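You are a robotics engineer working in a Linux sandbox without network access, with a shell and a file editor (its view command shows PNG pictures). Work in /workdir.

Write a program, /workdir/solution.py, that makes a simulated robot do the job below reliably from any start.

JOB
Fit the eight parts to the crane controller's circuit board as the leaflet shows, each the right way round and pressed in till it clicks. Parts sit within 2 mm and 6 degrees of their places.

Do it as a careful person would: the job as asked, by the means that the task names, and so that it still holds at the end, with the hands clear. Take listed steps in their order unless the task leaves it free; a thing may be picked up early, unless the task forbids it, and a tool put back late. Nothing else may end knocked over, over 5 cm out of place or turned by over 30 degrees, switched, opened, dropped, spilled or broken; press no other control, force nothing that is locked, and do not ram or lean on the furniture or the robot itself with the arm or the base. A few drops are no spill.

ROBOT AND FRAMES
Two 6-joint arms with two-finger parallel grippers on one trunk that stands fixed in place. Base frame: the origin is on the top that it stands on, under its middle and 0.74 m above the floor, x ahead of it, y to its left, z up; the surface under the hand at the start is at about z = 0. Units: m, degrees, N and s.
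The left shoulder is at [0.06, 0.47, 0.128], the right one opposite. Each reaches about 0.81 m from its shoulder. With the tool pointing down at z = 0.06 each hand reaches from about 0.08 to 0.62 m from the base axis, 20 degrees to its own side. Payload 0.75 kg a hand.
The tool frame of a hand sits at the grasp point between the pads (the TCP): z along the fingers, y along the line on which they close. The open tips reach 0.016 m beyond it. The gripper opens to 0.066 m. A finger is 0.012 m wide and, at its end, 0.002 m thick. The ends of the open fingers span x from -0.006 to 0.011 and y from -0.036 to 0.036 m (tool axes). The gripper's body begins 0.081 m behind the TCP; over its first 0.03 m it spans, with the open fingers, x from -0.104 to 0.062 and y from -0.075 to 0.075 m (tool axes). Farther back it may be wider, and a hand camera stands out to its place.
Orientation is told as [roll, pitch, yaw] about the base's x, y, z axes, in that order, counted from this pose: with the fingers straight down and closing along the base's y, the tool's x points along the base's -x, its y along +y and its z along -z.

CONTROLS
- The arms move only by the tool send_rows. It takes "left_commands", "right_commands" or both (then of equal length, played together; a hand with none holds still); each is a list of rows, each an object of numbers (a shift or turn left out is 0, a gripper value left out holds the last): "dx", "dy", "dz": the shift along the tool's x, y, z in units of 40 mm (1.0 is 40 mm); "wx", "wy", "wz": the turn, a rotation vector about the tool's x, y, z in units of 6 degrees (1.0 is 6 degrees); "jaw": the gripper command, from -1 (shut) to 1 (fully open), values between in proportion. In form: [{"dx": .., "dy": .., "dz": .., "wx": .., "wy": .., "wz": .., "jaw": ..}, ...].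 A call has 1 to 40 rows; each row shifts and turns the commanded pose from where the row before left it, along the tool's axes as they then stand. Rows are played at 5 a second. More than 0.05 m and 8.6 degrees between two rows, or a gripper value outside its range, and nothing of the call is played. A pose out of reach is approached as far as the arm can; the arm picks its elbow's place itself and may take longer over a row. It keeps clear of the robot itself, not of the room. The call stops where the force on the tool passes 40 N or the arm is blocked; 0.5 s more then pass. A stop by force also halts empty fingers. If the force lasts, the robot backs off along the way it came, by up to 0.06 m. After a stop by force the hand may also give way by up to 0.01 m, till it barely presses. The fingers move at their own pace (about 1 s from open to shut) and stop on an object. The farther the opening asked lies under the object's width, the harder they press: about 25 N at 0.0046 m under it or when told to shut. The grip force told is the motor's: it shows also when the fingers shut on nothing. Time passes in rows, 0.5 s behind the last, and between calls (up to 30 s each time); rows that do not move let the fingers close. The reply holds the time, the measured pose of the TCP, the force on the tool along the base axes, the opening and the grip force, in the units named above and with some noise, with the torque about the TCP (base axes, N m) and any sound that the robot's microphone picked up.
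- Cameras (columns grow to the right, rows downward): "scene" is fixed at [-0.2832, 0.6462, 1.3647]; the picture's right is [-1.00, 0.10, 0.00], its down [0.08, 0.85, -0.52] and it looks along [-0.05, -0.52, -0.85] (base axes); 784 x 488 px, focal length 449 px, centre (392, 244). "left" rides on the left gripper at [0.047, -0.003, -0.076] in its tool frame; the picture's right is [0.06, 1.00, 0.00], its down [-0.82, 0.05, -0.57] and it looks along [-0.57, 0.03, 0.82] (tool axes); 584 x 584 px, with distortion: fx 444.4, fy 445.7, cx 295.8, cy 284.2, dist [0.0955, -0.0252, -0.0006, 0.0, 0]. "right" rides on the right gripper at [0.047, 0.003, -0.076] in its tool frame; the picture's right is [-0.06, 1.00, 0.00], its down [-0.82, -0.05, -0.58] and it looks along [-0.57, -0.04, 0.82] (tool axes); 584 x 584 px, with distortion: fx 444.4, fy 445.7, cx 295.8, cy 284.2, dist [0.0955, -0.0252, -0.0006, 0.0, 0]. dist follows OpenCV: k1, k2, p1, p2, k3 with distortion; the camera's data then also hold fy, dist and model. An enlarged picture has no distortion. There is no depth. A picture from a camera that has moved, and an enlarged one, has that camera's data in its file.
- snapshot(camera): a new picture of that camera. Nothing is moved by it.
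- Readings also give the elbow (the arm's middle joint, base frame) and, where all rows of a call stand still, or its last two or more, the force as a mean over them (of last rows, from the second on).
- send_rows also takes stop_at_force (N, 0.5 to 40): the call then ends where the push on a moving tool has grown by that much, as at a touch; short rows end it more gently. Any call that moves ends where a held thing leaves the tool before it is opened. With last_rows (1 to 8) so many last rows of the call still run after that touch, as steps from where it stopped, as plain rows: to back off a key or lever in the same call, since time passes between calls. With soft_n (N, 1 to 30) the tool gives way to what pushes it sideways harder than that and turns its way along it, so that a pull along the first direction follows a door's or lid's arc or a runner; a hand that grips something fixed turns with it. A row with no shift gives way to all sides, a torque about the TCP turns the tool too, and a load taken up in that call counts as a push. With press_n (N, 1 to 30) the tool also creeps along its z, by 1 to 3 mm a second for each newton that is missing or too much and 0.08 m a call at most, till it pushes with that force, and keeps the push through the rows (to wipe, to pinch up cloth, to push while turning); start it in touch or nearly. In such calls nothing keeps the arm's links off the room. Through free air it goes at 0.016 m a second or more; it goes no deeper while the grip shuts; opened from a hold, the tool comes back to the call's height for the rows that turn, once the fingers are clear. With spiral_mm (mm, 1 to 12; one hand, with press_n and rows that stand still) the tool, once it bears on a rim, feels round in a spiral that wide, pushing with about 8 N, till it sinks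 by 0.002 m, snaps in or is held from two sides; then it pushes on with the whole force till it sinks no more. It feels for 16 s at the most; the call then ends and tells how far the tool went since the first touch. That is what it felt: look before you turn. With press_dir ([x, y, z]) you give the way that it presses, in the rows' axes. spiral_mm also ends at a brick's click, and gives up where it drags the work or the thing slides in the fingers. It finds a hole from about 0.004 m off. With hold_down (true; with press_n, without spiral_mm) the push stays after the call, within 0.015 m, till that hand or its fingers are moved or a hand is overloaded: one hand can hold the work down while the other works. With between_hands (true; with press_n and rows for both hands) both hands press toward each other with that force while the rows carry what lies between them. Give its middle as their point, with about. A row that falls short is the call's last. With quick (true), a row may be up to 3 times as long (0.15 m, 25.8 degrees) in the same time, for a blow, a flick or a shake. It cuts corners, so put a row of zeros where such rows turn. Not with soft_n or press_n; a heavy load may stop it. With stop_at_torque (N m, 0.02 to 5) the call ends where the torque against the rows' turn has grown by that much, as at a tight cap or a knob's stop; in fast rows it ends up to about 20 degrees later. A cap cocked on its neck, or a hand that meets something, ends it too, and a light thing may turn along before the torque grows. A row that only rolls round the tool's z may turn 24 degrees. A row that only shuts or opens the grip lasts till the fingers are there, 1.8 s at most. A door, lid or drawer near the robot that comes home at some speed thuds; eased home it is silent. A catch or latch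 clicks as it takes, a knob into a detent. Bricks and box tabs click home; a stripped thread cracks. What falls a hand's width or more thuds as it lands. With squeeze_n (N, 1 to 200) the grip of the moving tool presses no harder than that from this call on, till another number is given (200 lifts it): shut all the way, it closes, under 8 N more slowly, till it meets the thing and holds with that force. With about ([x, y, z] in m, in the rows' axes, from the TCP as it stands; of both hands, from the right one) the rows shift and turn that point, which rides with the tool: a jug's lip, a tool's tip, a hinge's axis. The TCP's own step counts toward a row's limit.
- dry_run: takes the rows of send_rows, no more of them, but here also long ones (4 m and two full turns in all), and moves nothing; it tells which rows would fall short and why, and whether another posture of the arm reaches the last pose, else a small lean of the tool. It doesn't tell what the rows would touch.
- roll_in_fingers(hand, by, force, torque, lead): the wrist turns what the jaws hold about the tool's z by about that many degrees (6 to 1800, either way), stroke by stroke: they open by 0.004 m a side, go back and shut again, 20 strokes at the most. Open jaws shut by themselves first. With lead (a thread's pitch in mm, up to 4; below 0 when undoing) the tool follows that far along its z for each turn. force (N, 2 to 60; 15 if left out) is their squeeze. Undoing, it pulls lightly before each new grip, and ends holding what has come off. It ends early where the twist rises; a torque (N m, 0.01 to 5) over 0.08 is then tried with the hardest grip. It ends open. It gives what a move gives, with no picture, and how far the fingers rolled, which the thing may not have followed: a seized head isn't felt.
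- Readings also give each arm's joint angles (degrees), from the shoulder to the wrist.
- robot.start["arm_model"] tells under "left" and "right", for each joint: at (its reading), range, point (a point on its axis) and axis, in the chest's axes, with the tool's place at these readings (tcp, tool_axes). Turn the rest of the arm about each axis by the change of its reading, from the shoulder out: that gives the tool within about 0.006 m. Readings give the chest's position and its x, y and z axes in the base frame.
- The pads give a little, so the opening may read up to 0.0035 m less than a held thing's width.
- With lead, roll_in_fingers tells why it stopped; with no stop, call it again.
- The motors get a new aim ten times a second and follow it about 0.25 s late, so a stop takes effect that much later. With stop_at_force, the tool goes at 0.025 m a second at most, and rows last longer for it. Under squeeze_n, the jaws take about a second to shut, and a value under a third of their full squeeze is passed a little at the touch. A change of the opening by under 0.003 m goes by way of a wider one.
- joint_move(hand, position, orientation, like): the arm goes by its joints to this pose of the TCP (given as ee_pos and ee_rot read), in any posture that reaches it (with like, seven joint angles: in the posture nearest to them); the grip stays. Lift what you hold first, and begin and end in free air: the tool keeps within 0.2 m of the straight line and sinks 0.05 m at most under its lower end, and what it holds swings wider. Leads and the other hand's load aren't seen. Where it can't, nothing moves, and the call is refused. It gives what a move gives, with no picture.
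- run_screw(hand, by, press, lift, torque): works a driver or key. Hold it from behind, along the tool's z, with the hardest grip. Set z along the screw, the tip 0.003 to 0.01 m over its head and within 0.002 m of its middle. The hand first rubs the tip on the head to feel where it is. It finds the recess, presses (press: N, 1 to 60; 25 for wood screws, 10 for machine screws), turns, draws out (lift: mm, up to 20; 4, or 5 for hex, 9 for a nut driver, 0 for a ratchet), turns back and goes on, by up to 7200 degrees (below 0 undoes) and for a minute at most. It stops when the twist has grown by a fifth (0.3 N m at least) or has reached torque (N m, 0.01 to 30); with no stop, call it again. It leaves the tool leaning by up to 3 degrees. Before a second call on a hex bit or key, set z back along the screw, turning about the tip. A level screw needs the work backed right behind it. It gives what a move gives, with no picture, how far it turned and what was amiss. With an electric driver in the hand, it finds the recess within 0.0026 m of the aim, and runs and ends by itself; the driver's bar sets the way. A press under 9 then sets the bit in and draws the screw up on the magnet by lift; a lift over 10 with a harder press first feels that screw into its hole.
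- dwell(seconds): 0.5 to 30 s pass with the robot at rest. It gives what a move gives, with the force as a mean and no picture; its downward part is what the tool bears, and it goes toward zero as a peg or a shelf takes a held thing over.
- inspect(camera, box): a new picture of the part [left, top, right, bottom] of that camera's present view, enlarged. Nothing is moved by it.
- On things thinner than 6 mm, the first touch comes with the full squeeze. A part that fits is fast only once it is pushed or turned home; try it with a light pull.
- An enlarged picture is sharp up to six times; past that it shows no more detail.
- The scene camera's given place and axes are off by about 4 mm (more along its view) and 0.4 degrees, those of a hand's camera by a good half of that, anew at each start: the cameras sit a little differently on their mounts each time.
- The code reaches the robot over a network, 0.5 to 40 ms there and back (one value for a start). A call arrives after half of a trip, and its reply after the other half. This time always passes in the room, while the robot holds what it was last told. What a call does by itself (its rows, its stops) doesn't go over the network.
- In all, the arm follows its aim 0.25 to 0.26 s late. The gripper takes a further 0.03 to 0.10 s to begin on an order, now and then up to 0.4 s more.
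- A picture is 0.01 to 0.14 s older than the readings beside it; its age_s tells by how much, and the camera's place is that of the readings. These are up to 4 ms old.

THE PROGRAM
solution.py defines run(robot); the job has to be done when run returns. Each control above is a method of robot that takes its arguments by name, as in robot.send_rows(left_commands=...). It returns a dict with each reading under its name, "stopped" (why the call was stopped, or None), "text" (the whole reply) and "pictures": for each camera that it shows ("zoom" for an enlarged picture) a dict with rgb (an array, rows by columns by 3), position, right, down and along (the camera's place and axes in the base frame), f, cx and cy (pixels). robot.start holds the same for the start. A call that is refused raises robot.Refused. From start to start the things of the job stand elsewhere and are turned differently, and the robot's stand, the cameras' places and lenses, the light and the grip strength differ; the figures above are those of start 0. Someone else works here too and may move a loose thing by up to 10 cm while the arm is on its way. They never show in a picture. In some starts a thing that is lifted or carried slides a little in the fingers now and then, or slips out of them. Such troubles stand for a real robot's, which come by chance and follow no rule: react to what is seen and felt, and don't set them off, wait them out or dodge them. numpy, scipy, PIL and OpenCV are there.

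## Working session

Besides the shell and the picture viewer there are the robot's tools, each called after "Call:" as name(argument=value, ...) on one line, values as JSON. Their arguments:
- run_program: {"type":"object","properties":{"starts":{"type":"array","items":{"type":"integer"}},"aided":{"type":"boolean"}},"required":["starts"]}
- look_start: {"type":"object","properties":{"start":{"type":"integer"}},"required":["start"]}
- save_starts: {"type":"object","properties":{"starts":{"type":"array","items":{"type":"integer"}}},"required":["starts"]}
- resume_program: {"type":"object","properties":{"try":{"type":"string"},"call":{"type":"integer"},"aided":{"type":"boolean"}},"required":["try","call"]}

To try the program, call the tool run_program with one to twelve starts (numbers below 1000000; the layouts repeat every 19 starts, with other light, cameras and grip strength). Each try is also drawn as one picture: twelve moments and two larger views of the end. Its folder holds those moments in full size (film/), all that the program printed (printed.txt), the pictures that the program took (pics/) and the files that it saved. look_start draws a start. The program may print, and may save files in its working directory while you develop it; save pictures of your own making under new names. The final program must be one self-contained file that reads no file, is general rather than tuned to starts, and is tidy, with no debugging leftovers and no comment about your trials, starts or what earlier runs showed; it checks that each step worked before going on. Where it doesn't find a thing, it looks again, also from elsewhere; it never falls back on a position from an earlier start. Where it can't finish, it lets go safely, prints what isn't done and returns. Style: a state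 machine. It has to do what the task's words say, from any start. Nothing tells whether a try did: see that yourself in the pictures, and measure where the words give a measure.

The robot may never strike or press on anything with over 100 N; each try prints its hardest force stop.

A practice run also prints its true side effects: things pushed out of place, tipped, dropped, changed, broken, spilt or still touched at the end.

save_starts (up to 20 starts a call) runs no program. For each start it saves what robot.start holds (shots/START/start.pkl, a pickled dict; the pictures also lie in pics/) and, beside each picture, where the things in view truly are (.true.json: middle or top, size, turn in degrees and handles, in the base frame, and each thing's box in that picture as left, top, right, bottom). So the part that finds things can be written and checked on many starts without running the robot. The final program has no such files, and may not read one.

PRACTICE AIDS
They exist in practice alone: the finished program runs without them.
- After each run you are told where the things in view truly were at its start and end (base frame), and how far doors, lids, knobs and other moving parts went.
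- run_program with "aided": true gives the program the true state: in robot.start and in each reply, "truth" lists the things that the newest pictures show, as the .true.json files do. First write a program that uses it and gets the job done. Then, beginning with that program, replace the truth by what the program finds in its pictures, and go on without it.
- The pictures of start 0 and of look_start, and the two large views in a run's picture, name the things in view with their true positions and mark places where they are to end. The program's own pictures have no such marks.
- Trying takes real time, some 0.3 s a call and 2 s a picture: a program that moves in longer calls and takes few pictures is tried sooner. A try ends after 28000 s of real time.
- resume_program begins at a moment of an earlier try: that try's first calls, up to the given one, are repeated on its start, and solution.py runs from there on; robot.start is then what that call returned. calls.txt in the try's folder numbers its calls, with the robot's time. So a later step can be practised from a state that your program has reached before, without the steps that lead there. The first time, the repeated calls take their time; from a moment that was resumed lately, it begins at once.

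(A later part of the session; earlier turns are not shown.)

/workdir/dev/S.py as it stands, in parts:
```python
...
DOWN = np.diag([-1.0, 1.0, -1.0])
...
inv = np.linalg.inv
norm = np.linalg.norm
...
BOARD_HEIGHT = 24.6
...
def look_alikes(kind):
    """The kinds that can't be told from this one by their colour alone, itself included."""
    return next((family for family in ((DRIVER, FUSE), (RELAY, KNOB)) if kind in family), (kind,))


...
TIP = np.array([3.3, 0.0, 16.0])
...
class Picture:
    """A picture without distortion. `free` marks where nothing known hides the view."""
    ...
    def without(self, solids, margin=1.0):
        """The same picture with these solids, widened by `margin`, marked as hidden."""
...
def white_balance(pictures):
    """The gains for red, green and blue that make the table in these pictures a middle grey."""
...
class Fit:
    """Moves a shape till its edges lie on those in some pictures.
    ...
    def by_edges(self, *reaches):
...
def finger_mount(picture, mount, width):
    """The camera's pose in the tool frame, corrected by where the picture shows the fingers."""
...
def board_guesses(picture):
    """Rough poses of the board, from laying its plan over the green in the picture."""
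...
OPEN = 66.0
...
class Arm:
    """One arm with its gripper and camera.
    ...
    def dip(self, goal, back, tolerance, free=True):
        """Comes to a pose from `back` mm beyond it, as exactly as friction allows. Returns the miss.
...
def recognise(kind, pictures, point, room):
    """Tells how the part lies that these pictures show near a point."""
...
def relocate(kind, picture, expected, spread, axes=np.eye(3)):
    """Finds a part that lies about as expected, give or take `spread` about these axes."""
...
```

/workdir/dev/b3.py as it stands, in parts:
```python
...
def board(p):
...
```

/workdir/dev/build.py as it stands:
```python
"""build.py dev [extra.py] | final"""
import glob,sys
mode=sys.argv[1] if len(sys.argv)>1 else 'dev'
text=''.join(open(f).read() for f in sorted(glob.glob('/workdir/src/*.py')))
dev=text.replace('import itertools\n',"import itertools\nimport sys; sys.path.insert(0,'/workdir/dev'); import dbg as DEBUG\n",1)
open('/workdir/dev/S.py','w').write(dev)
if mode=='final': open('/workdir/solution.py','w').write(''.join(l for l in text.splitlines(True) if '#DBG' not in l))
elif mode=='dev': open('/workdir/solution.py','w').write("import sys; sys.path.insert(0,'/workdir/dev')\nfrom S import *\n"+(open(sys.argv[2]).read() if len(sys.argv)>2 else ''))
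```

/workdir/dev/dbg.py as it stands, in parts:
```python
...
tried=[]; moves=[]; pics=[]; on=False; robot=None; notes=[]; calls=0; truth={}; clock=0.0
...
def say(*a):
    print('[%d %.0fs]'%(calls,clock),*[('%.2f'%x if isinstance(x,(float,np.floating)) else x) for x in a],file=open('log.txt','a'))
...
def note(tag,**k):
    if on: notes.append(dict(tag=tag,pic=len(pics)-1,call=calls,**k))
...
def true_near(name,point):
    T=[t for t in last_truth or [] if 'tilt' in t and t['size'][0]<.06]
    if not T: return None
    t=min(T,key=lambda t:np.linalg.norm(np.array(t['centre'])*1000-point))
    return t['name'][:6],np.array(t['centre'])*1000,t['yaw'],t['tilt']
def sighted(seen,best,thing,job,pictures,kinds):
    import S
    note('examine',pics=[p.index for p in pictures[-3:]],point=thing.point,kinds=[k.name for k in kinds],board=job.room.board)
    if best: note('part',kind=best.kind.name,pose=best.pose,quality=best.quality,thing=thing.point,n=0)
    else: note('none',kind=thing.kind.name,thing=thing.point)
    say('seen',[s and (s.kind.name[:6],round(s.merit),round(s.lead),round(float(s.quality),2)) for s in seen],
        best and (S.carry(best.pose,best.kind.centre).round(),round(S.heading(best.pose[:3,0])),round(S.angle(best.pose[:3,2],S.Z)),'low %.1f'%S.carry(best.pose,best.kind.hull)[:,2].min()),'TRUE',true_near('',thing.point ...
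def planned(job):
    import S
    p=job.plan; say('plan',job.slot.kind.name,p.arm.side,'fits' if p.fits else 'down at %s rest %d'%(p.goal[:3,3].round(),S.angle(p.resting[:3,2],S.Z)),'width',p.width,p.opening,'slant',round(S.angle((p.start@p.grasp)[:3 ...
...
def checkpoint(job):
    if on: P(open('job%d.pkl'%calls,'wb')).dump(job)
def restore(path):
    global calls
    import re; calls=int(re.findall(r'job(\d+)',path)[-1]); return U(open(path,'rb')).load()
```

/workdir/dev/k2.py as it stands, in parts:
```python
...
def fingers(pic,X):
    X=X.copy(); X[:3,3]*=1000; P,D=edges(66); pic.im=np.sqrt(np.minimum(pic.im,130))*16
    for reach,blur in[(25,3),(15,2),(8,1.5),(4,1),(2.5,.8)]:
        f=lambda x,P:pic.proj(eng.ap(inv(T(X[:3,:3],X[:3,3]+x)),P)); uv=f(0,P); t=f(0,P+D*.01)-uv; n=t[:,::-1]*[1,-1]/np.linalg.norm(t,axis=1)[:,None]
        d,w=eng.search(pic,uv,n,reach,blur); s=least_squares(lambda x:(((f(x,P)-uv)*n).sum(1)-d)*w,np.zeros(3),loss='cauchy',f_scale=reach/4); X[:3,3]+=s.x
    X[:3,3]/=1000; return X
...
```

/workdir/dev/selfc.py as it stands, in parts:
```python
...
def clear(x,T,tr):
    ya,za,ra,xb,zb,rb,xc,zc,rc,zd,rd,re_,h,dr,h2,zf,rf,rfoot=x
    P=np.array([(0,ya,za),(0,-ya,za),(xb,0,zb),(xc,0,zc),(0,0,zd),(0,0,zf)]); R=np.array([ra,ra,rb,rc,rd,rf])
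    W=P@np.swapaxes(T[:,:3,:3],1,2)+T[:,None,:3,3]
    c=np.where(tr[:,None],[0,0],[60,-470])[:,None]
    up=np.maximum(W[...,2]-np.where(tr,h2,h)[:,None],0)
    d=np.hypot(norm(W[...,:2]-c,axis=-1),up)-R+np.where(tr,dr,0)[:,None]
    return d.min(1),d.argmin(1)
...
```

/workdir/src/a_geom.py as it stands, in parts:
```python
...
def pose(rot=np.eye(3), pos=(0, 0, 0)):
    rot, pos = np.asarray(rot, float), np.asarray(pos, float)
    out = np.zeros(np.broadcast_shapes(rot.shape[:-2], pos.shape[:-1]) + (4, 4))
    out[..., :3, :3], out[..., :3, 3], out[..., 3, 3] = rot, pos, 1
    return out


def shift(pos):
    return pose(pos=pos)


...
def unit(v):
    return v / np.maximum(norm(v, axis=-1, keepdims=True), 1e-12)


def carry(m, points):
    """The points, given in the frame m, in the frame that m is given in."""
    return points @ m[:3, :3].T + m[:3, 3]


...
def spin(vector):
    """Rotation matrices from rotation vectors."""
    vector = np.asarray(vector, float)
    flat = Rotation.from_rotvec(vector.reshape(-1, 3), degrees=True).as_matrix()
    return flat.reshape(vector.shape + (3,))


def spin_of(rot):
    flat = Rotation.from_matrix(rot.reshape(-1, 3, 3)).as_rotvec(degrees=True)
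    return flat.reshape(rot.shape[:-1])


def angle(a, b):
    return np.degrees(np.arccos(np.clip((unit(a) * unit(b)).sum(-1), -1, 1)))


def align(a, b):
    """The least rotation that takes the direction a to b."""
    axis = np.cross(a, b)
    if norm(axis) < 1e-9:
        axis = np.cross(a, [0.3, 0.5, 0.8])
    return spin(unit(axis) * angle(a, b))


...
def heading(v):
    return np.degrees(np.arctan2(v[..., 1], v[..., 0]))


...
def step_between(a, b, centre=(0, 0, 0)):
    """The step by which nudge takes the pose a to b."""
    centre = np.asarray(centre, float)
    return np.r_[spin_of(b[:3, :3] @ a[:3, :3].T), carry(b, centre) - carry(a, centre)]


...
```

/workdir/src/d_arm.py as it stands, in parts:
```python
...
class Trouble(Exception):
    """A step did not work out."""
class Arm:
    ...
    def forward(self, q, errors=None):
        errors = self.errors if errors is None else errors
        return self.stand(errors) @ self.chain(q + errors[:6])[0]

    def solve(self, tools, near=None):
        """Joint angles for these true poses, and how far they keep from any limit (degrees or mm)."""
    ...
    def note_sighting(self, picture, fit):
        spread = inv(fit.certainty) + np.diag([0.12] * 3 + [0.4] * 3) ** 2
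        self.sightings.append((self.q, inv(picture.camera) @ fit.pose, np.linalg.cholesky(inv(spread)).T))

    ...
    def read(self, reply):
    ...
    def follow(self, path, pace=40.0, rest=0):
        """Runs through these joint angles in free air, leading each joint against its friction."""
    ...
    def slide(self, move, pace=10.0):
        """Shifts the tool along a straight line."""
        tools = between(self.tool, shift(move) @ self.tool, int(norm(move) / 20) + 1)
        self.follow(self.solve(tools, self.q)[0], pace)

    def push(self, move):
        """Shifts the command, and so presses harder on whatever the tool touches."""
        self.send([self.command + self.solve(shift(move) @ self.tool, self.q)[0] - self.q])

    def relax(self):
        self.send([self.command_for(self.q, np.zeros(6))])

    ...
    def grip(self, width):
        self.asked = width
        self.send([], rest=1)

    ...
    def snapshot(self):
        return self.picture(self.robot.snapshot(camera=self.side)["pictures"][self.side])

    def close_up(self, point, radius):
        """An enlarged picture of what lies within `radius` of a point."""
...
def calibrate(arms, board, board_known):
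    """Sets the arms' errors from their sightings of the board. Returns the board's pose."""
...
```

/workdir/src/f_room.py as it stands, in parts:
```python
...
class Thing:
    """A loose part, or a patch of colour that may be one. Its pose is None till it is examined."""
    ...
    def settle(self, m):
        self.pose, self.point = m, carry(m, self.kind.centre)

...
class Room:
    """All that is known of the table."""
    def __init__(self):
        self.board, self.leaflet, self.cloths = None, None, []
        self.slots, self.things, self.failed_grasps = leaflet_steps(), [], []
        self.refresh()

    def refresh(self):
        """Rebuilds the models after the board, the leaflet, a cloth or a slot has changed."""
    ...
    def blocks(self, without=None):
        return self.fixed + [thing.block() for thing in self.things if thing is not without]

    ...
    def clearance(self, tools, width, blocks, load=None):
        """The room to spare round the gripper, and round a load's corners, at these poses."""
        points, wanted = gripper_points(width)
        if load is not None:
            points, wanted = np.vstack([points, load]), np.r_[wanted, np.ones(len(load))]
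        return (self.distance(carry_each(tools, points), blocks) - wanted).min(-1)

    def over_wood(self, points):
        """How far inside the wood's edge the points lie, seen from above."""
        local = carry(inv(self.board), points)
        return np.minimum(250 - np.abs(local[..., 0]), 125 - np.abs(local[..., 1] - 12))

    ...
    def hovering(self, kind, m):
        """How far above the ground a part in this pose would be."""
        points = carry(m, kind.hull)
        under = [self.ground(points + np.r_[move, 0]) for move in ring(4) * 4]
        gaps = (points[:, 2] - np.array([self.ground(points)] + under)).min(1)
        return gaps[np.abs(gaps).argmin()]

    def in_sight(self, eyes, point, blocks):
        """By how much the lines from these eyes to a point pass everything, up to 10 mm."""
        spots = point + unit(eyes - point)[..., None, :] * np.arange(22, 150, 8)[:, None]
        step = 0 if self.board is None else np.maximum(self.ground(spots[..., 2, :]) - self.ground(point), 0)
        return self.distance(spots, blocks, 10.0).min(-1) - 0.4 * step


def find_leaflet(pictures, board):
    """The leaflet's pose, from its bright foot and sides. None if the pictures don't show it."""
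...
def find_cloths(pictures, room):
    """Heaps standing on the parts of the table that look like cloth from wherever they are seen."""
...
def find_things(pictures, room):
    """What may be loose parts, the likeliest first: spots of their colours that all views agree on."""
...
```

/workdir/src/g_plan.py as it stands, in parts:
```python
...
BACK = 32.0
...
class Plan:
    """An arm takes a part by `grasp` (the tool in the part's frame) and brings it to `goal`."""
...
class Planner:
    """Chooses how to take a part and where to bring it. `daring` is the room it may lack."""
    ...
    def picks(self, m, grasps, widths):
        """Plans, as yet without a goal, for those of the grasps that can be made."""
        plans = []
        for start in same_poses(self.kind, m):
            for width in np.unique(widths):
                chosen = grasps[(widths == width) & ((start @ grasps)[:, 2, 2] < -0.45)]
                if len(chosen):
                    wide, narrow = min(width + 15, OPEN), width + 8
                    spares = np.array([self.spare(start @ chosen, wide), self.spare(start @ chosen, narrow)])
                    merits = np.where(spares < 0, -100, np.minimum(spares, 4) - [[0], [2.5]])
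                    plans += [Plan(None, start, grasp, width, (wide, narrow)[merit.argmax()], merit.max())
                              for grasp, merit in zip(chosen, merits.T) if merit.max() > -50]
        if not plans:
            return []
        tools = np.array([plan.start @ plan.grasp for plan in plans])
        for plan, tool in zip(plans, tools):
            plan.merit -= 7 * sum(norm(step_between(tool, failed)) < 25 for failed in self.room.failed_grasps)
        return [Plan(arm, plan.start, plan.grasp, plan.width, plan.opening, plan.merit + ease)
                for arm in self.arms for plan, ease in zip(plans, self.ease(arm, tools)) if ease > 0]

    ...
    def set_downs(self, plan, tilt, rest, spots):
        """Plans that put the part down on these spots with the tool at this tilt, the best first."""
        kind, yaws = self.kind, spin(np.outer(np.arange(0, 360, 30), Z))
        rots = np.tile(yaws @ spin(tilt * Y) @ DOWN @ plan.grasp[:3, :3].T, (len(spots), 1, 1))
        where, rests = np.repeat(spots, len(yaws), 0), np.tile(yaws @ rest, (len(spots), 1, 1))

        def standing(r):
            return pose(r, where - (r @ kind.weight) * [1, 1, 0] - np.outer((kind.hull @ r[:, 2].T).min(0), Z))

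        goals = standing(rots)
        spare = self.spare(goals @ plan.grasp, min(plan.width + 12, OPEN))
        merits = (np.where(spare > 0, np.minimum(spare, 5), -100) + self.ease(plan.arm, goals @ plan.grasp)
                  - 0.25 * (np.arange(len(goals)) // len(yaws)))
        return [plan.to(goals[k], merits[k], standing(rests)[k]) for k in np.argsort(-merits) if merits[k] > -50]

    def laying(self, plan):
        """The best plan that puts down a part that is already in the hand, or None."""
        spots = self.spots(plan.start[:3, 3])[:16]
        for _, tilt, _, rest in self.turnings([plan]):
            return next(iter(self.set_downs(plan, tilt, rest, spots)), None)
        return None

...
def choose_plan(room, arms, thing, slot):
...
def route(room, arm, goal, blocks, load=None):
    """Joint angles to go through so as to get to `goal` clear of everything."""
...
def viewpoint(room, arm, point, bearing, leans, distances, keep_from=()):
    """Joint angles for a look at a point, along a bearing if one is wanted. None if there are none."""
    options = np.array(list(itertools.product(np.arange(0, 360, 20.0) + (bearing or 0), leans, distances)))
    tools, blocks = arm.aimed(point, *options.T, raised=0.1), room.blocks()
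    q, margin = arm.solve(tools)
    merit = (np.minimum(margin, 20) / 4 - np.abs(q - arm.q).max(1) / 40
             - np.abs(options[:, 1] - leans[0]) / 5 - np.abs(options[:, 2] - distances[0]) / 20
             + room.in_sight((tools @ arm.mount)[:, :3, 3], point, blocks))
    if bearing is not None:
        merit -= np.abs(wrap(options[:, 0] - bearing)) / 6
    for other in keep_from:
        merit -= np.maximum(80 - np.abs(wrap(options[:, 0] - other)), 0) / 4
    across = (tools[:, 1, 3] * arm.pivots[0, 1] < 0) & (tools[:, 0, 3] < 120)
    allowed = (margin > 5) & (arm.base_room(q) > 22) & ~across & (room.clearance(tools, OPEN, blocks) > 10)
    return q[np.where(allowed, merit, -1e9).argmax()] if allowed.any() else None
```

```bash
cd /workdir && python - <<'E'
def sub(p,a,b,n=1):
    s=open(p).read(); assert s.count(a)>=1,(p,a); open(p,'w').write(s.replace(a,b) if n==0 else s.replace(a,b,n))
sub('src/f_room.py','self.failed_grasps','self.failures')
sub('src/f_room.py','''    def over_wood(self, points):''','''    def shunning(self, tools):
        """How many times something went wrong at about each of these tool poses."""
        count = np.zeros(len(tools))
        for failed in self.failures:
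            offs = inv(failed) @ tools
            count += np.hypot(norm(offs[:, :3, 3], axis=1), norm(spin_of(offs[:, :3, :3]), axis=1)) < 30
        return count

    def over_wood(self, points):''')
p='src/g_plan.py'
sub(p,'''        for plan, tool in zip(plans, tools):
            plan.merit -= 7 * sum(norm(step_between(tool, failed)) < 25 for failed in self.room.failed_grasps)
''','''        for plan, count in zip(plans, self.room.shunning(tools)):
            plan.merit -= 6 * count
''')
sub(p,'''             + room.in_sight((tools @ arm.mount)[:, :3, 3], point, blocks))''','''             + room.in_sight((tools @ arm.mount)[:, :3, 3], point, blocks) - 20 * room.shunning(tools))''')
sub(p,'''                  - 0.25 * (np.arange(len(goals)) // len(yaws)))''','''                  - 0.25 * (np.arange(len(goals)) // len(yaws)) - 10 * self.room.shunning(goals @ plan.grasp))''')
E
cat > src/h_job.py <<'E'


# ---------------------------------------------------------------- the job

class Job:
    """The state machine. Each state is a method that returns the next one.

    thing: what is being examined or handled. held: its pose in the tool frame while it is gripped.
    venture: the tool pose that is being tried, to be shunned if that goes wrong.
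    last_seen: a place round which a lost part is to be looked for.
    """

    def __init__(self, robot):
        self.robot, self.room = robot, Room()
        self.arms = [Arm(robot, side) for side in ("right", "left")]
        self.active, self.parked = self.arms[0], set()
        self.candidates, self.blanks, self.last_seen = [], [], None
        self.scans = self.searches = self.setbacks = self.turns = self.misses = self.presses = 0
        self.slot = self.thing = self.plan = self.held = self.seat = self.venture = None
        self.aim, self.clicked = np.zeros(3), False

    # -- getting about

    def move(self, arm, goal, pace=40.0):
        load = None if self.held is None else carry(self.held, self.slot.kind.hull)
        arm.follow(route(self.room, arm, goal, self.room.blocks(), load), pace, rest=1)

    def park(self, arm):
        if arm not in self.parked:
            self.move(arm, arm.solve(pose(DOWN, [200, np.copysign(400, arm.pivots[0, 1]), 250]))[0])
            self.parked.add(arm)

    def travel(self, arm, goal, pace=40.0):
        for other in self.arms:
            if other is not arm:
                self.park(other)
        self.active = arm
        self.parked.discard(arm)
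        self.move(arm, goal, pace)

    def go_look(self, arms, point, bearing, leans, distances, keep_from=()):
        """Brings the first of these arms that can do it to look at a point, and returns that arm."""
        for arm in arms:
            q = viewpoint(self.room, arm, point, bearing, leans, distances, keep_from)
            if q is not None:
                arm.asked, self.venture = OPEN, arm.forward(q)
                self.travel(arm, q)
                self.venture = None
                return arm
        return None

    def arms_for(self, point):
        return sorted(self.arms, key=lambda arm: norm(point - arm.pivots[1]) - 120 * (arm is self.active))

    # -- looking

    def sight_board(self, arm, picture, search):
        """Finds the board in a picture and calibrates the arms by it. Tells if it was found."""
        room = self.room
        starts = ([] if room.board is None else [room.board]) + (board_guesses(picture) if search else [])
        fit = max((Fit(room.board_shape, [picture], start).by_edges(9, 6, 4, 2, 1) for start in starts),
                  key=lambda tried: tried.support)
        DEBUG.note("board", pose=fit.pose, quality=fit.quality, count=fit.count)  #DBG
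        DEBUG.say("sight_board", fit.quality, fit.count)  #DBG
        if fit.quality < 0.42 or fit.count < 500:
            return False
        arm.note_sighting(picture, fit)
        if room.board is None:
            room.board = pose(spin(heading(fit.pose[:3, 0]) * Z), [*fit.pose[:2, 3], BOARD_HEIGHT])
        room.board = calibrate(self.arms, room.board, False)
        room.refresh()
        return True

    def scan(self, points, turns):
        """Wide pictures of these places, each by the nearer arm, turned so far from straight out."""
        pictures = []
        for point, turn in itertools.product(points, turns):
            arms = sorted(self.arms, key=lambda arm: norm(point - arm.pivots[1]))
            arm = self.go_look(arms, point, heading(point - arms[0].pivots[1]) + turn, (-10, 0, -20), (330, 300))
            if arm:
                pictures.append(arm.snapshot())
                DEBUG.note("survey", scan=self.scans)  #DBG
        self.scans += 1
        return pictures

    def take_candidates(self, pictures):
        found = [new for new in find_things(pictures, self.room)
                 if all(norm(new.point - thing.point) > thing.kind.radius + 6 for thing in self.room.things)]
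        for new in found:
            new.merit *= 0.3 ** sum(norm(new.point - blank) < 25 for blank in self.blanks)
        found += [old for old in self.candidates if all(norm(old.point - new.point) > 25 for new in found)]
        self.candidates = sorted(found, key=lambda thing: -thing.merit)
        DEBUG.say("candidates", *["%s %s %.2f" % (t.kind.colour, t.point.round()[:2], t.merit) for t in self.candidates[:11]])  #DBG

    def wanted(self, kinds, examined=False):
        """How many parts of these kinds are neither fitted nor known (nor examined)."""
        return (sum(slot.kind in kinds and not slot.filled for slot in self.room.slots)
                - sum(thing.kind in kinds and (thing.pose is not None or not examined)
                      for thing in self.room.things))

    def study(self, thing):
        """What a thing is and how it lies, seen from two sides or more. None if it is no part."""
        kinds = [kind for kind in look_alikes(thing.kind) if self.wanted([kind], True) > 0]
        arms, point, pictures, bearings, best = self.arms_for(thing.point), thing.point, [], [], None
        while kinds and len(pictures) < 4:
            if best is None:
                arm = self.go_look(arms, point, None, (15, 5, 25, -10), (170, 200, 150), bearings)
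            else:
                side = heading(best.pose[:3, 1]) + 180 * (len(pictures) % 2)
                arm = self.go_look(arms, point, side, (25, 15, 5), (140, 170))
            if arm is None:
                break
            arms = [arm]
            pictures.append(arm.close_up(point, thing.kind.radius + 28))
            bearings.append(heading(pictures[-1].camera[:3, 2]))
            if len(pictures) > 1:
                seen = [recognise(kind, pictures[-3:], point, self.room) for kind in kinds]
                likeliest = max(seen, key=lambda sighting: sighting.merit)
                DEBUG.sighted(seen, likeliest, thing, self, pictures, kinds)  #DBG
                if likeliest.merit < 110 or likeliest.quality < 0.45:
                    break
                best, kinds, point = likeliest, [likeliest.kind], carry(likeliest.pose, likeliest.kind.centre)
                if best.lead > (25 if len(pictures) == 2 else 12):
                    break
        return best

    def sight_held(self, picture):
        """Finds the part between the fingers."""
        arm, kind = self.plan.arm, self.slot.kind
        if not -4.5 < arm.width - self.plan.width < 2:
            raise Trouble(f"the {kind.name} is not gripped as meant")
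        seen = relocate(kind, picture, arm.tool @ self.held, (2, 8, 2, 3, 0.7, 3), arm.tool[:3, :3])
        DEBUG.note("part", kind=kind.name, pose=seen.pose, quality=seen.quality, expected=arm.tool @ self.held, what="held")  #DBG
        DEBUG.say("held", seen.quality, seen.merit, step_between(self.held, inv(arm.tool) @ seen.pose))  #DBG
        if seen.quality < 0.3:
            raise Trouble(f"the {kind.name} is not to be seen in the hand")
        self.held = inv(arm.tool) @ seen.pose

    def sight_seat(self, picture, seat):
        """Where a picture, with the part on or over its slot, shows that seat to be."""
        room = self.room
        fit = Fit(room.board_shape, [picture], room.board, (0.3, 0.3, 0.6, 3, 3, 3))
        fit.by_edges(4, 2.5, 1.5, 0.8, 0.5)
        DEBUG.note("hover", pose=fit.pose, quality=fit.quality, count=fit.count, filled=[s.filled for s in room.slots])  #DBG
        DEBUG.say("board", fit.quality, fit.count, step_between(seat, fit.pose @ inv(room.board) @ seat))  #DBG
        if fit.quality < 0.3:
            raise Trouble("the board is not to be seen")
        return fit.pose @ inv(room.board) @ seat

    def measure(self):
        """Finds, in one picture, the part in the hand and its seat."""
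        arm = self.plan.arm
        picture = arm.snapshot()
        self.sight_held(picture)
        self.seat = self.sight_seat(picture.without([carry(arm.tool @ self.held, self.slot.kind.hull)]),
                                    self.plan.goal)

    def off_seat(self):
        """The turn and shift by which the part in the hand is off its seat."""
        return step_between(self.seat, self.plan.arm.tool @ self.held)

    def bear_down(self, arm, clicks):
        """Presses harder step by step till after a click. Tells if there was one."""
        further = 0
        for _ in range(10):
            further += arm.clicks > clicks
            arm.push(-3.5 * Z)
            DEBUG.say("push", arm.tool[:3, 3], arm.force, arm.reply.get("heard"))  #DBG
            if further > 1 or arm.force[2] > 30:
                break
        arm.relax()
        return arm.clicks > clicks

    # -- states

    def start(self):
        for arm in self.arms:
            picture = Picture(self.robot.start["pictures"][arm.side], np.eye(4))
            arm.plain_mount = finger_mount(picture, arm.plain_mount, arm.width)[0]
        return self.find_board

    def find_board(self):
        for y, bearing in ((-60, 40), (100, 60), (-220, 20), (-60, 120), (100, 120)):
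            arm = self.go_look(self.arms[:1], np.array([240.0, y, 25]), bearing, (0,), (330, 300))
            if arm and self.sight_board(arm, arm.snapshot(), True):
                return self.calibrate_arms
        return self.give_up

    def calibrate_arms(self):
        for arm in self.arms:
            out, pictures = heading(self.room.board[:3, 3] - arm.pivots[1]), []
            for turn, lean, distance in ((0, -15, 300), (70, 10, 270), (140, -10, 220), (0, 15, 200),
                                         (-70, 0, 240), (-140, -10, 220)):
                if self.go_look([arm], self.room.board[:3, 3], out + turn, (lean, 0), (distance, 270)):
                    pictures.append(arm.snapshot())
                    self.sight_board(arm, pictures[-1], len(arm.sightings) < 3)
            arm.gains = arm.gains * white_balance(pictures)
            DEBUG.say(arm.side, len(arm.sightings), arm.errors, arm.gains, self.room.board[:3, 3])  #DBG
        return self.survey

    def survey(self):
        room = self.room
        places = [(-90, -130), (-90, 130), (-270, 130), (-270, -130), (90, -130), (90, 130), (270, 130), (270, -130)]
        pictures = self.scan(carry(room.board, np.c_[places, np.zeros(8)]), [(0, 70, -70, 140)[self.scans % 4]])
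        if room.leaflet is None:
            room.leaflet, room.cloths = find_leaflet(pictures, room.board), find_cloths(pictures, room)
            room.refresh()
        self.take_candidates(pictures)
        return self.take_stock

    def search(self):
        """Looks round the place where a part was last seen, and failing that over the whole table."""
        if self.last_seen is None:
            self.searches += 1
            return self.survey if self.searches < 6 else self.give_up
        point, self.last_seen = self.last_seen, None
        self.take_candidates(self.scan([point], (-80, 0, 80)))
        return self.take_stock

    def take_stock(self):
        """Goes on to examine a thing, to search for one, or to fit the next part."""
        room = self.room
        self.slot = next((slot for slot in room.slots if not slot.filled), None)
        if self.slot is None:
            return self.finish
        if self.last_seen is not None:
            return self.search
        for thing in list(self.candidates):
            if self.wanted(look_alikes(thing.kind)) > 0 and thing.merit > 0.11 / (1 + self.searches) ** 2:
                room.things.append(thing)
                self.candidates.remove(thing)
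        unknown = [thing for thing in room.things if thing.pose is None]
        if unknown:
            self.thing = min(unknown, key=lambda thing: norm(thing.point - self.active.pivots[1]))
            return self.examine
        return self.choose if any(thing.kind is self.slot.kind for thing in room.things) else self.search

    def examine(self):
        thing, seen = self.thing, self.study(self.thing)
        if seen:
            thing.kind = seen.kind
            thing.settle(shift(-np.clip(self.room.hovering(seen.kind, seen.pose), -6, 6) * Z) @ seen.pose)
        else:
            self.room.things.remove(thing)
            self.blanks.append(thing.point)
            self.last_seen = thing.point if thing.merit > 0.2 else None
        return self.take_stock

    def choose(self):
        things = [thing for thing in self.room.things if thing.kind is self.slot.kind]
        self.thing = min(things, key=lambda thing: angle(thing.pose[:3, 2], Z))
        self.plan = choose_plan(self.room, self.arms, self.thing, self.slot)
        self.turns += 1
        if self.turns > 14:
            return self.give_up
        if self.plan is None:
            raise Trouble(f"there is no way to take the {self.slot.kind.name}")
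        DEBUG.planned(self)  #DBG
        DEBUG.checkpoint(self)  #DBG
        return self.pick

    def pick(self):
        plan, arm, thing, kind = self.plan, self.plan.arm, self.thing, self.thing.kind
        arm.asked, self.venture = plan.opening, plan.start @ plan.grasp
        self.travel(arm, arm.solve(plan.start @ plan.grasp @ shift(-BACK * Z))[0])
        seen = relocate(kind, arm.close_up(thing.point, kind.radius + 22), plan.start, (1.5, 1.5, 4, 5, 5, 5))
        moved = step_between(plan.start, seen.pose, kind.centre)
        DEBUG.note("part", kind=kind.name, pose=seen.pose, quality=seen.quality, expected=plan.start, what="pick")  #DBG
        DEBUG.say("relocated", seen.quality, seen.merit, moved)  #DBG
        if seen.quality < 0.4 or norm(moved) > 14:
            self.venture = self.venture if seen.quality > 0.25 else None
            raise Trouble(f"the {kind.name} is not where it was")
        goal = seen.pose @ plan.grasp
        for tolerance in (1.3, 1.8, 2.4):
            miss = arm.dip(goal, -BACK * goal[:3, 2], 0.8)[3:] @ goal[:3, :3]
            DEBUG.say("reach", miss, arm.force)  #DBG
            if norm(miss * [1, 0.5, 0.8]) < tolerance:
                break
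        if norm(miss) > 6:
            raise Trouble(f"the fingers don't get round the {kind.name}")
        arm.grip(0)
        DEBUG.say("gripped", arm.width, plan.width)  #DBG
        held = inv(arm.tool) @ seen.pose
        self.held = shift(-carry(held, carry(plan.grasp, TIP))[1] * Y) @ held
        self.room.things.remove(thing)
        arm.slide(35 * Z)
        self.sight_held(arm.close_up(carry(arm.tool @ self.held, kind.centre), kind.radius + 14))
        self.venture = None
        return self.line_up if plan.fits else self.put_down

    def put_down(self):
        plan, arm, kind = self.plan, self.plan.arm, self.slot.kind
        self.venture = plan.goal @ inv(self.held)
        self.travel(arm, arm.solve(shift(30 * Z) @ self.venture)[0], 25.0)
        miss = arm.dip(shift(-4 * Z) @ self.venture, 34 * Z, 3.0, False)
        DEBUG.say("down", miss, arm.force)  #DBG
        if miss[5] < 2.5:
            arm.push(-4 * Z)
        arm.relax()
        self.held, self.venture, self.thing = None, None, Thing(kind, carry(plan.resting, kind.centre))
        self.room.things.append(self.thing)
        arm.grip(min(plan.width + 12, OPEN))
        arm.slide(BACK * unit(0.3 * Z - arm.tool[:3, 2]))
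        return self.take_stock

    def line_up(self):
        """Brings the part over its slot and sees exactly how it hangs there."""
        plan, arm = self.plan, self.plan.arm
        hover = shift((self.slot.mouth + 10) * Z) @ plan.goal @ inv(self.held)
        self.travel(arm, arm.solve(shift(30 * Z) @ hover)[0], 25.0)
        miss = arm.dip(hover, 30 * Z, 1.5)
        DEBUG.say("hover", miss)  #DBG
        self.measure()
        self.aim, self.misses = np.zeros(3), 0
        return self.insert

    def insert(self):
        """Lowers the part into its slot and presses it home. Tries again if it lands beside it."""
        arm, slot, clicks = self.plan.arm, self.slot, self.plan.arm.clicks
        tool = self.plan.goal @ inv(self.held)
        if (self.misses > 5 or angle(tool[:3, 2], -Z) > 16 or arm.solve(tool, arm.q)[1] < 3
                or self.room.clearance(tool, arm.width, self.room.fixed) < -3):
            raise Trouble(f"the {slot.kind.name} doesn't go in as it is held")
        arm.dip(shift(self.aim + (slot.mouth - 5) * Z) @ self.seat @ inv(self.held), 30 * Z, 0.35, False)
        off = self.off_seat()
        DEBUG.say("dipped", off, arm.force, arm.reply.get("heard"))  #DBG
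        if norm(off[3:5]) < 1.6 or off[5] < slot.mouth - 1.8:
            self.clicked = self.bear_down(arm, clicks)
            if self.clicked:
                self.measure()  #DBG
                DEBUG.say("pressed", self.clicked, self.off_seat())  #DBG
                return self.let_go
            self.measure()
            DEBUG.say("pressed", self.clicked, self.off_seat())  #DBG
            if self.off_seat()[5] < 1.2:
                return self.let_go
        self.misses += 1
        self.aim[:2] -= 0.6 * np.clip(off[3:5], -2, 2)
        arm.slide((slot.mouth + 8) * Z)
        self.measure()
        return self.insert

    def let_go(self):
        arm, self.held, self.presses = self.plan.arm, None, 0
        self.last_seen = self.seat[:3, 3]
        arm.grip(self.plan.width + 9)
        arm.slide(36 * Z)
        return self.check

    def check(self):
        """Sees that the part sits in its slot."""
        arm, kind = self.plan.arm, self.slot.kind
        arm.grip(OPEN)
        picture = arm.snapshot()
        self.seat = self.sight_seat(picture.without([carry(self.plan.goal, kind.hull)], 4), self.plan.goal)
        seen = relocate(kind, picture, self.seat, (3, 3, 2, 0.7, 0.7, 3))
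        off = step_between(self.seat, seen.pose)
        DEBUG.note("part", kind=kind.name, pose=seen.pose, quality=seen.quality, expected=self.seat, what="check")  #DBG
        DEBUG.say("checked", kind.name[:5], seen.quality, off, self.clicked, DEBUG.true_near("", self.seat[:3, 3]))  #DBG
        if seen.quality < 0.3 or norm(off[3:5]) > 2.5:
            raise Trouble(f"the {kind.name} is not in its slot")
        if self.presses < 2 and (not self.clicked or off[5] > 1.0 or norm(off[:2]) > 3.5):
            return self.press
        self.slot.filled, self.last_seen = True, None
        self.room.failures.clear()
        self.room.refresh()
        self.searches = self.setbacks = self.turns = 0
        return self.take_stock

    def press(self):
        """Presses on a part that stands in its slot, with the shut fingertips."""
        arm, kind, clicks = self.plan.arm, self.slot.kind, self.plan.arm.clicks
        self.presses += 1
        rot = align(arm.tool[:3, 2], -Z) @ arm.tool[:3, :3]
        arm.grip(0)
        arm.dip(pose(rot, carry(self.seat, (kind.top - 3) * Z) - rot @ TIP), 30 * Z, 0.8, False)
        self.clicked |= self.bear_down(arm, clicks)
        arm.slide(26 * Z)
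        return self.check

    def recover(self):
        """After a setback: puts down what is in the hand, backs off, and forgets how the part lay."""
        arm, room = self.active, self.room
        self.setbacks += 1
        if self.venture is not None:
            room.failures.append(self.venture)
            self.venture = None
        if self.held is not None and arm.width > 5:
            arm.slide(20 * Z)
            plan = Plan(arm, arm.tool @ self.held, inv(self.held), arm.width + 1, arm.width + 12, 0)
            self.plan = Planner(room, [arm], None, self.slot, 2.0).laying(plan)
            if self.plan and self.setbacks < 12:
                return self.put_down
        if self.held is not None:
            self.held, self.last_seen = None, arm.tool[:3, 3] * [1, 1, 0] + 20 * Z
            arm.grip(max(arm.width + 10, 30))
        elif self.thing in room.things:
            self.thing.pose = None
        if arm.tool[2, 3] < 90:
            arm.slide(40 * unit(Z - arm.tool[:3, 2]))
        if self.setbacks > 9:
            return self.give_up
        if room.board is None or any(not arm.sightings for arm in self.arms):
            return self.find_board
        return self.take_stock if self.scans else self.survey

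    def give_up(self):
        print("Not fitted:", ", ".join(slot.kind.name for slot in self.room.slots if not slot.filled))
        return self.finish

    def finish(self):
        for arm in sorted(self.arms, key=lambda arm: arm is not self.active):
            arm.asked = OPEN
            self.park(arm)
        return None


def run(robot):
    job = Job(robot)
    state = job.start
    job, state = DEBUG.resume(job, state)  #DBG
    while state:
        DEBUG.say("--", state.__name__)  #DBG
        try:
            state = state()
        except (Trouble, robot.Refused) as trouble:
            print("Setback:", trouble)
            DEBUG.say("TROUBLE", trouble)  #DBG
            state = job.recover if job.setbacks < 14 and state != job.finish else None
E
cat >> dev/dbg.py <<'E'
resume_from=None
def resume(job,state):
    if resume_from:
        job=restore(resume_from); return job,job.pick
    return job,state
E
sed -i 's/best and (S.carry/best and (S.carry/' dev/dbg.py
cat > dev/lg.sh <<'E'
#!/bin/bash
# lg.sh run [grep pattern]
grep -v -e '-- ' -e push -e sight_board /workdir/runs/$1*/log.txt | sed 's/array//g; s/np.float64//g; s/  */ /g' | grep -E "${2:-.}" | cut -c1-${3:-220}
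E
chmod +x dev/lg.sh; python dev/build.py dev dev/x_run.py; timeout 500 python dev/t4.py 2>&1 | tail -20
```

```text
0 pro0:L dis0:R mot0:L mot180:l109(22>48)l0(41>42)L rel89:r0(22>53)R ter0:R car0:R spe180:r90(7>53)r0(0>48)R 4s
1 pro180:r0(22>59)L dis0:L mot0:L mot0:L rel0:R ter0:R spe90:r91(14>11)r0(15>53)R 2s
2 pro0:L mot0:l0(0>0)R mot0:l0(0>0)R rel0:R ter0:R car0:R spe0:R 3s
3 pro0:L dis5:l0(11>11)L mot0:L mot108:r108(3>0)r0(48>53)R rel0:R ter0:R car0:R spe0:R 2s
4 pro0:l0(7>5)L dis0:r0(22>24)L mot0:L mot0:r0(0>0)R rel0:r0(14>11)R ter0:R 2s
5 pro0:R dis0:l0(0>0)L mot0:L rel0:R 1s
6 pro0:l0(7>5)L dis0:R mot0:R mot0:l0(0>0)R ter0:R car0:R spe0:R 3s
7 pro0:R dis180:l124(0>53)l0(26>53)L mot108:l107(11>11)l0(40>53)R mot108:r109(3>0)r0(33>48)R ter0:r0(7>5)R car0:R 5s
8 pro0:L dis180:l124(0>53)l0(26>53)L mot0:l0(9>5)L mot0:L rel89:l89(7>5)l0(21>53)L ter0:R 3s
9 pro0:R dis100:r0(25>53)R mot0:L mot0:R rel0:R ter0:R spe0:R 1s
10 pro0:L dis180:l124(15>36)l0(35>53)L mot0:L mot0:l0(0>0)L rel0:R ter0:R spe0:L 2s
11 dis0:L mot0:L mot0:R rel0:R ter0:R car0:R spe180:r90(7>53)r0(15>53)R 2s
12 pro0:R dis0:L mot0:l0(0>0)R mot180:l109(14>53)l0(41>42)R rel0:r0(14>11)R ter0:R car0:R 3s
13 dis0:L mot0:L mot0:L rel0:R ter0:R car0:R 1s
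14 pro90:l0(30>53)L dis135:l123(7>5)l0(41>42)L mot108:l0(26>53)L mot0:L rel0:R ter0:R car0:R spe0:R 3s
15 dis0:R mot0:R mot108:l0(26>53)L rel0:R ter0:R spe0:R 1s
16 pro0:L dis0:R mot108:l109(3>0)l0(41>53)L mot0:R rel0:R ter0:R car0:R spe0:R 2s
17 pro39:l0(9>29)L dis4:L mot180:l109(22>48)l0(34>48)L mot0:L rel0:R ter0:R car0:R spe0:R 3s
18 pro40:r0(2>36)R dis0:L mot0:L mot108:l108(3>5)l0(48>42)L rel0:R ter0:R car0:l0(0>0)R spe0:R 3s
```

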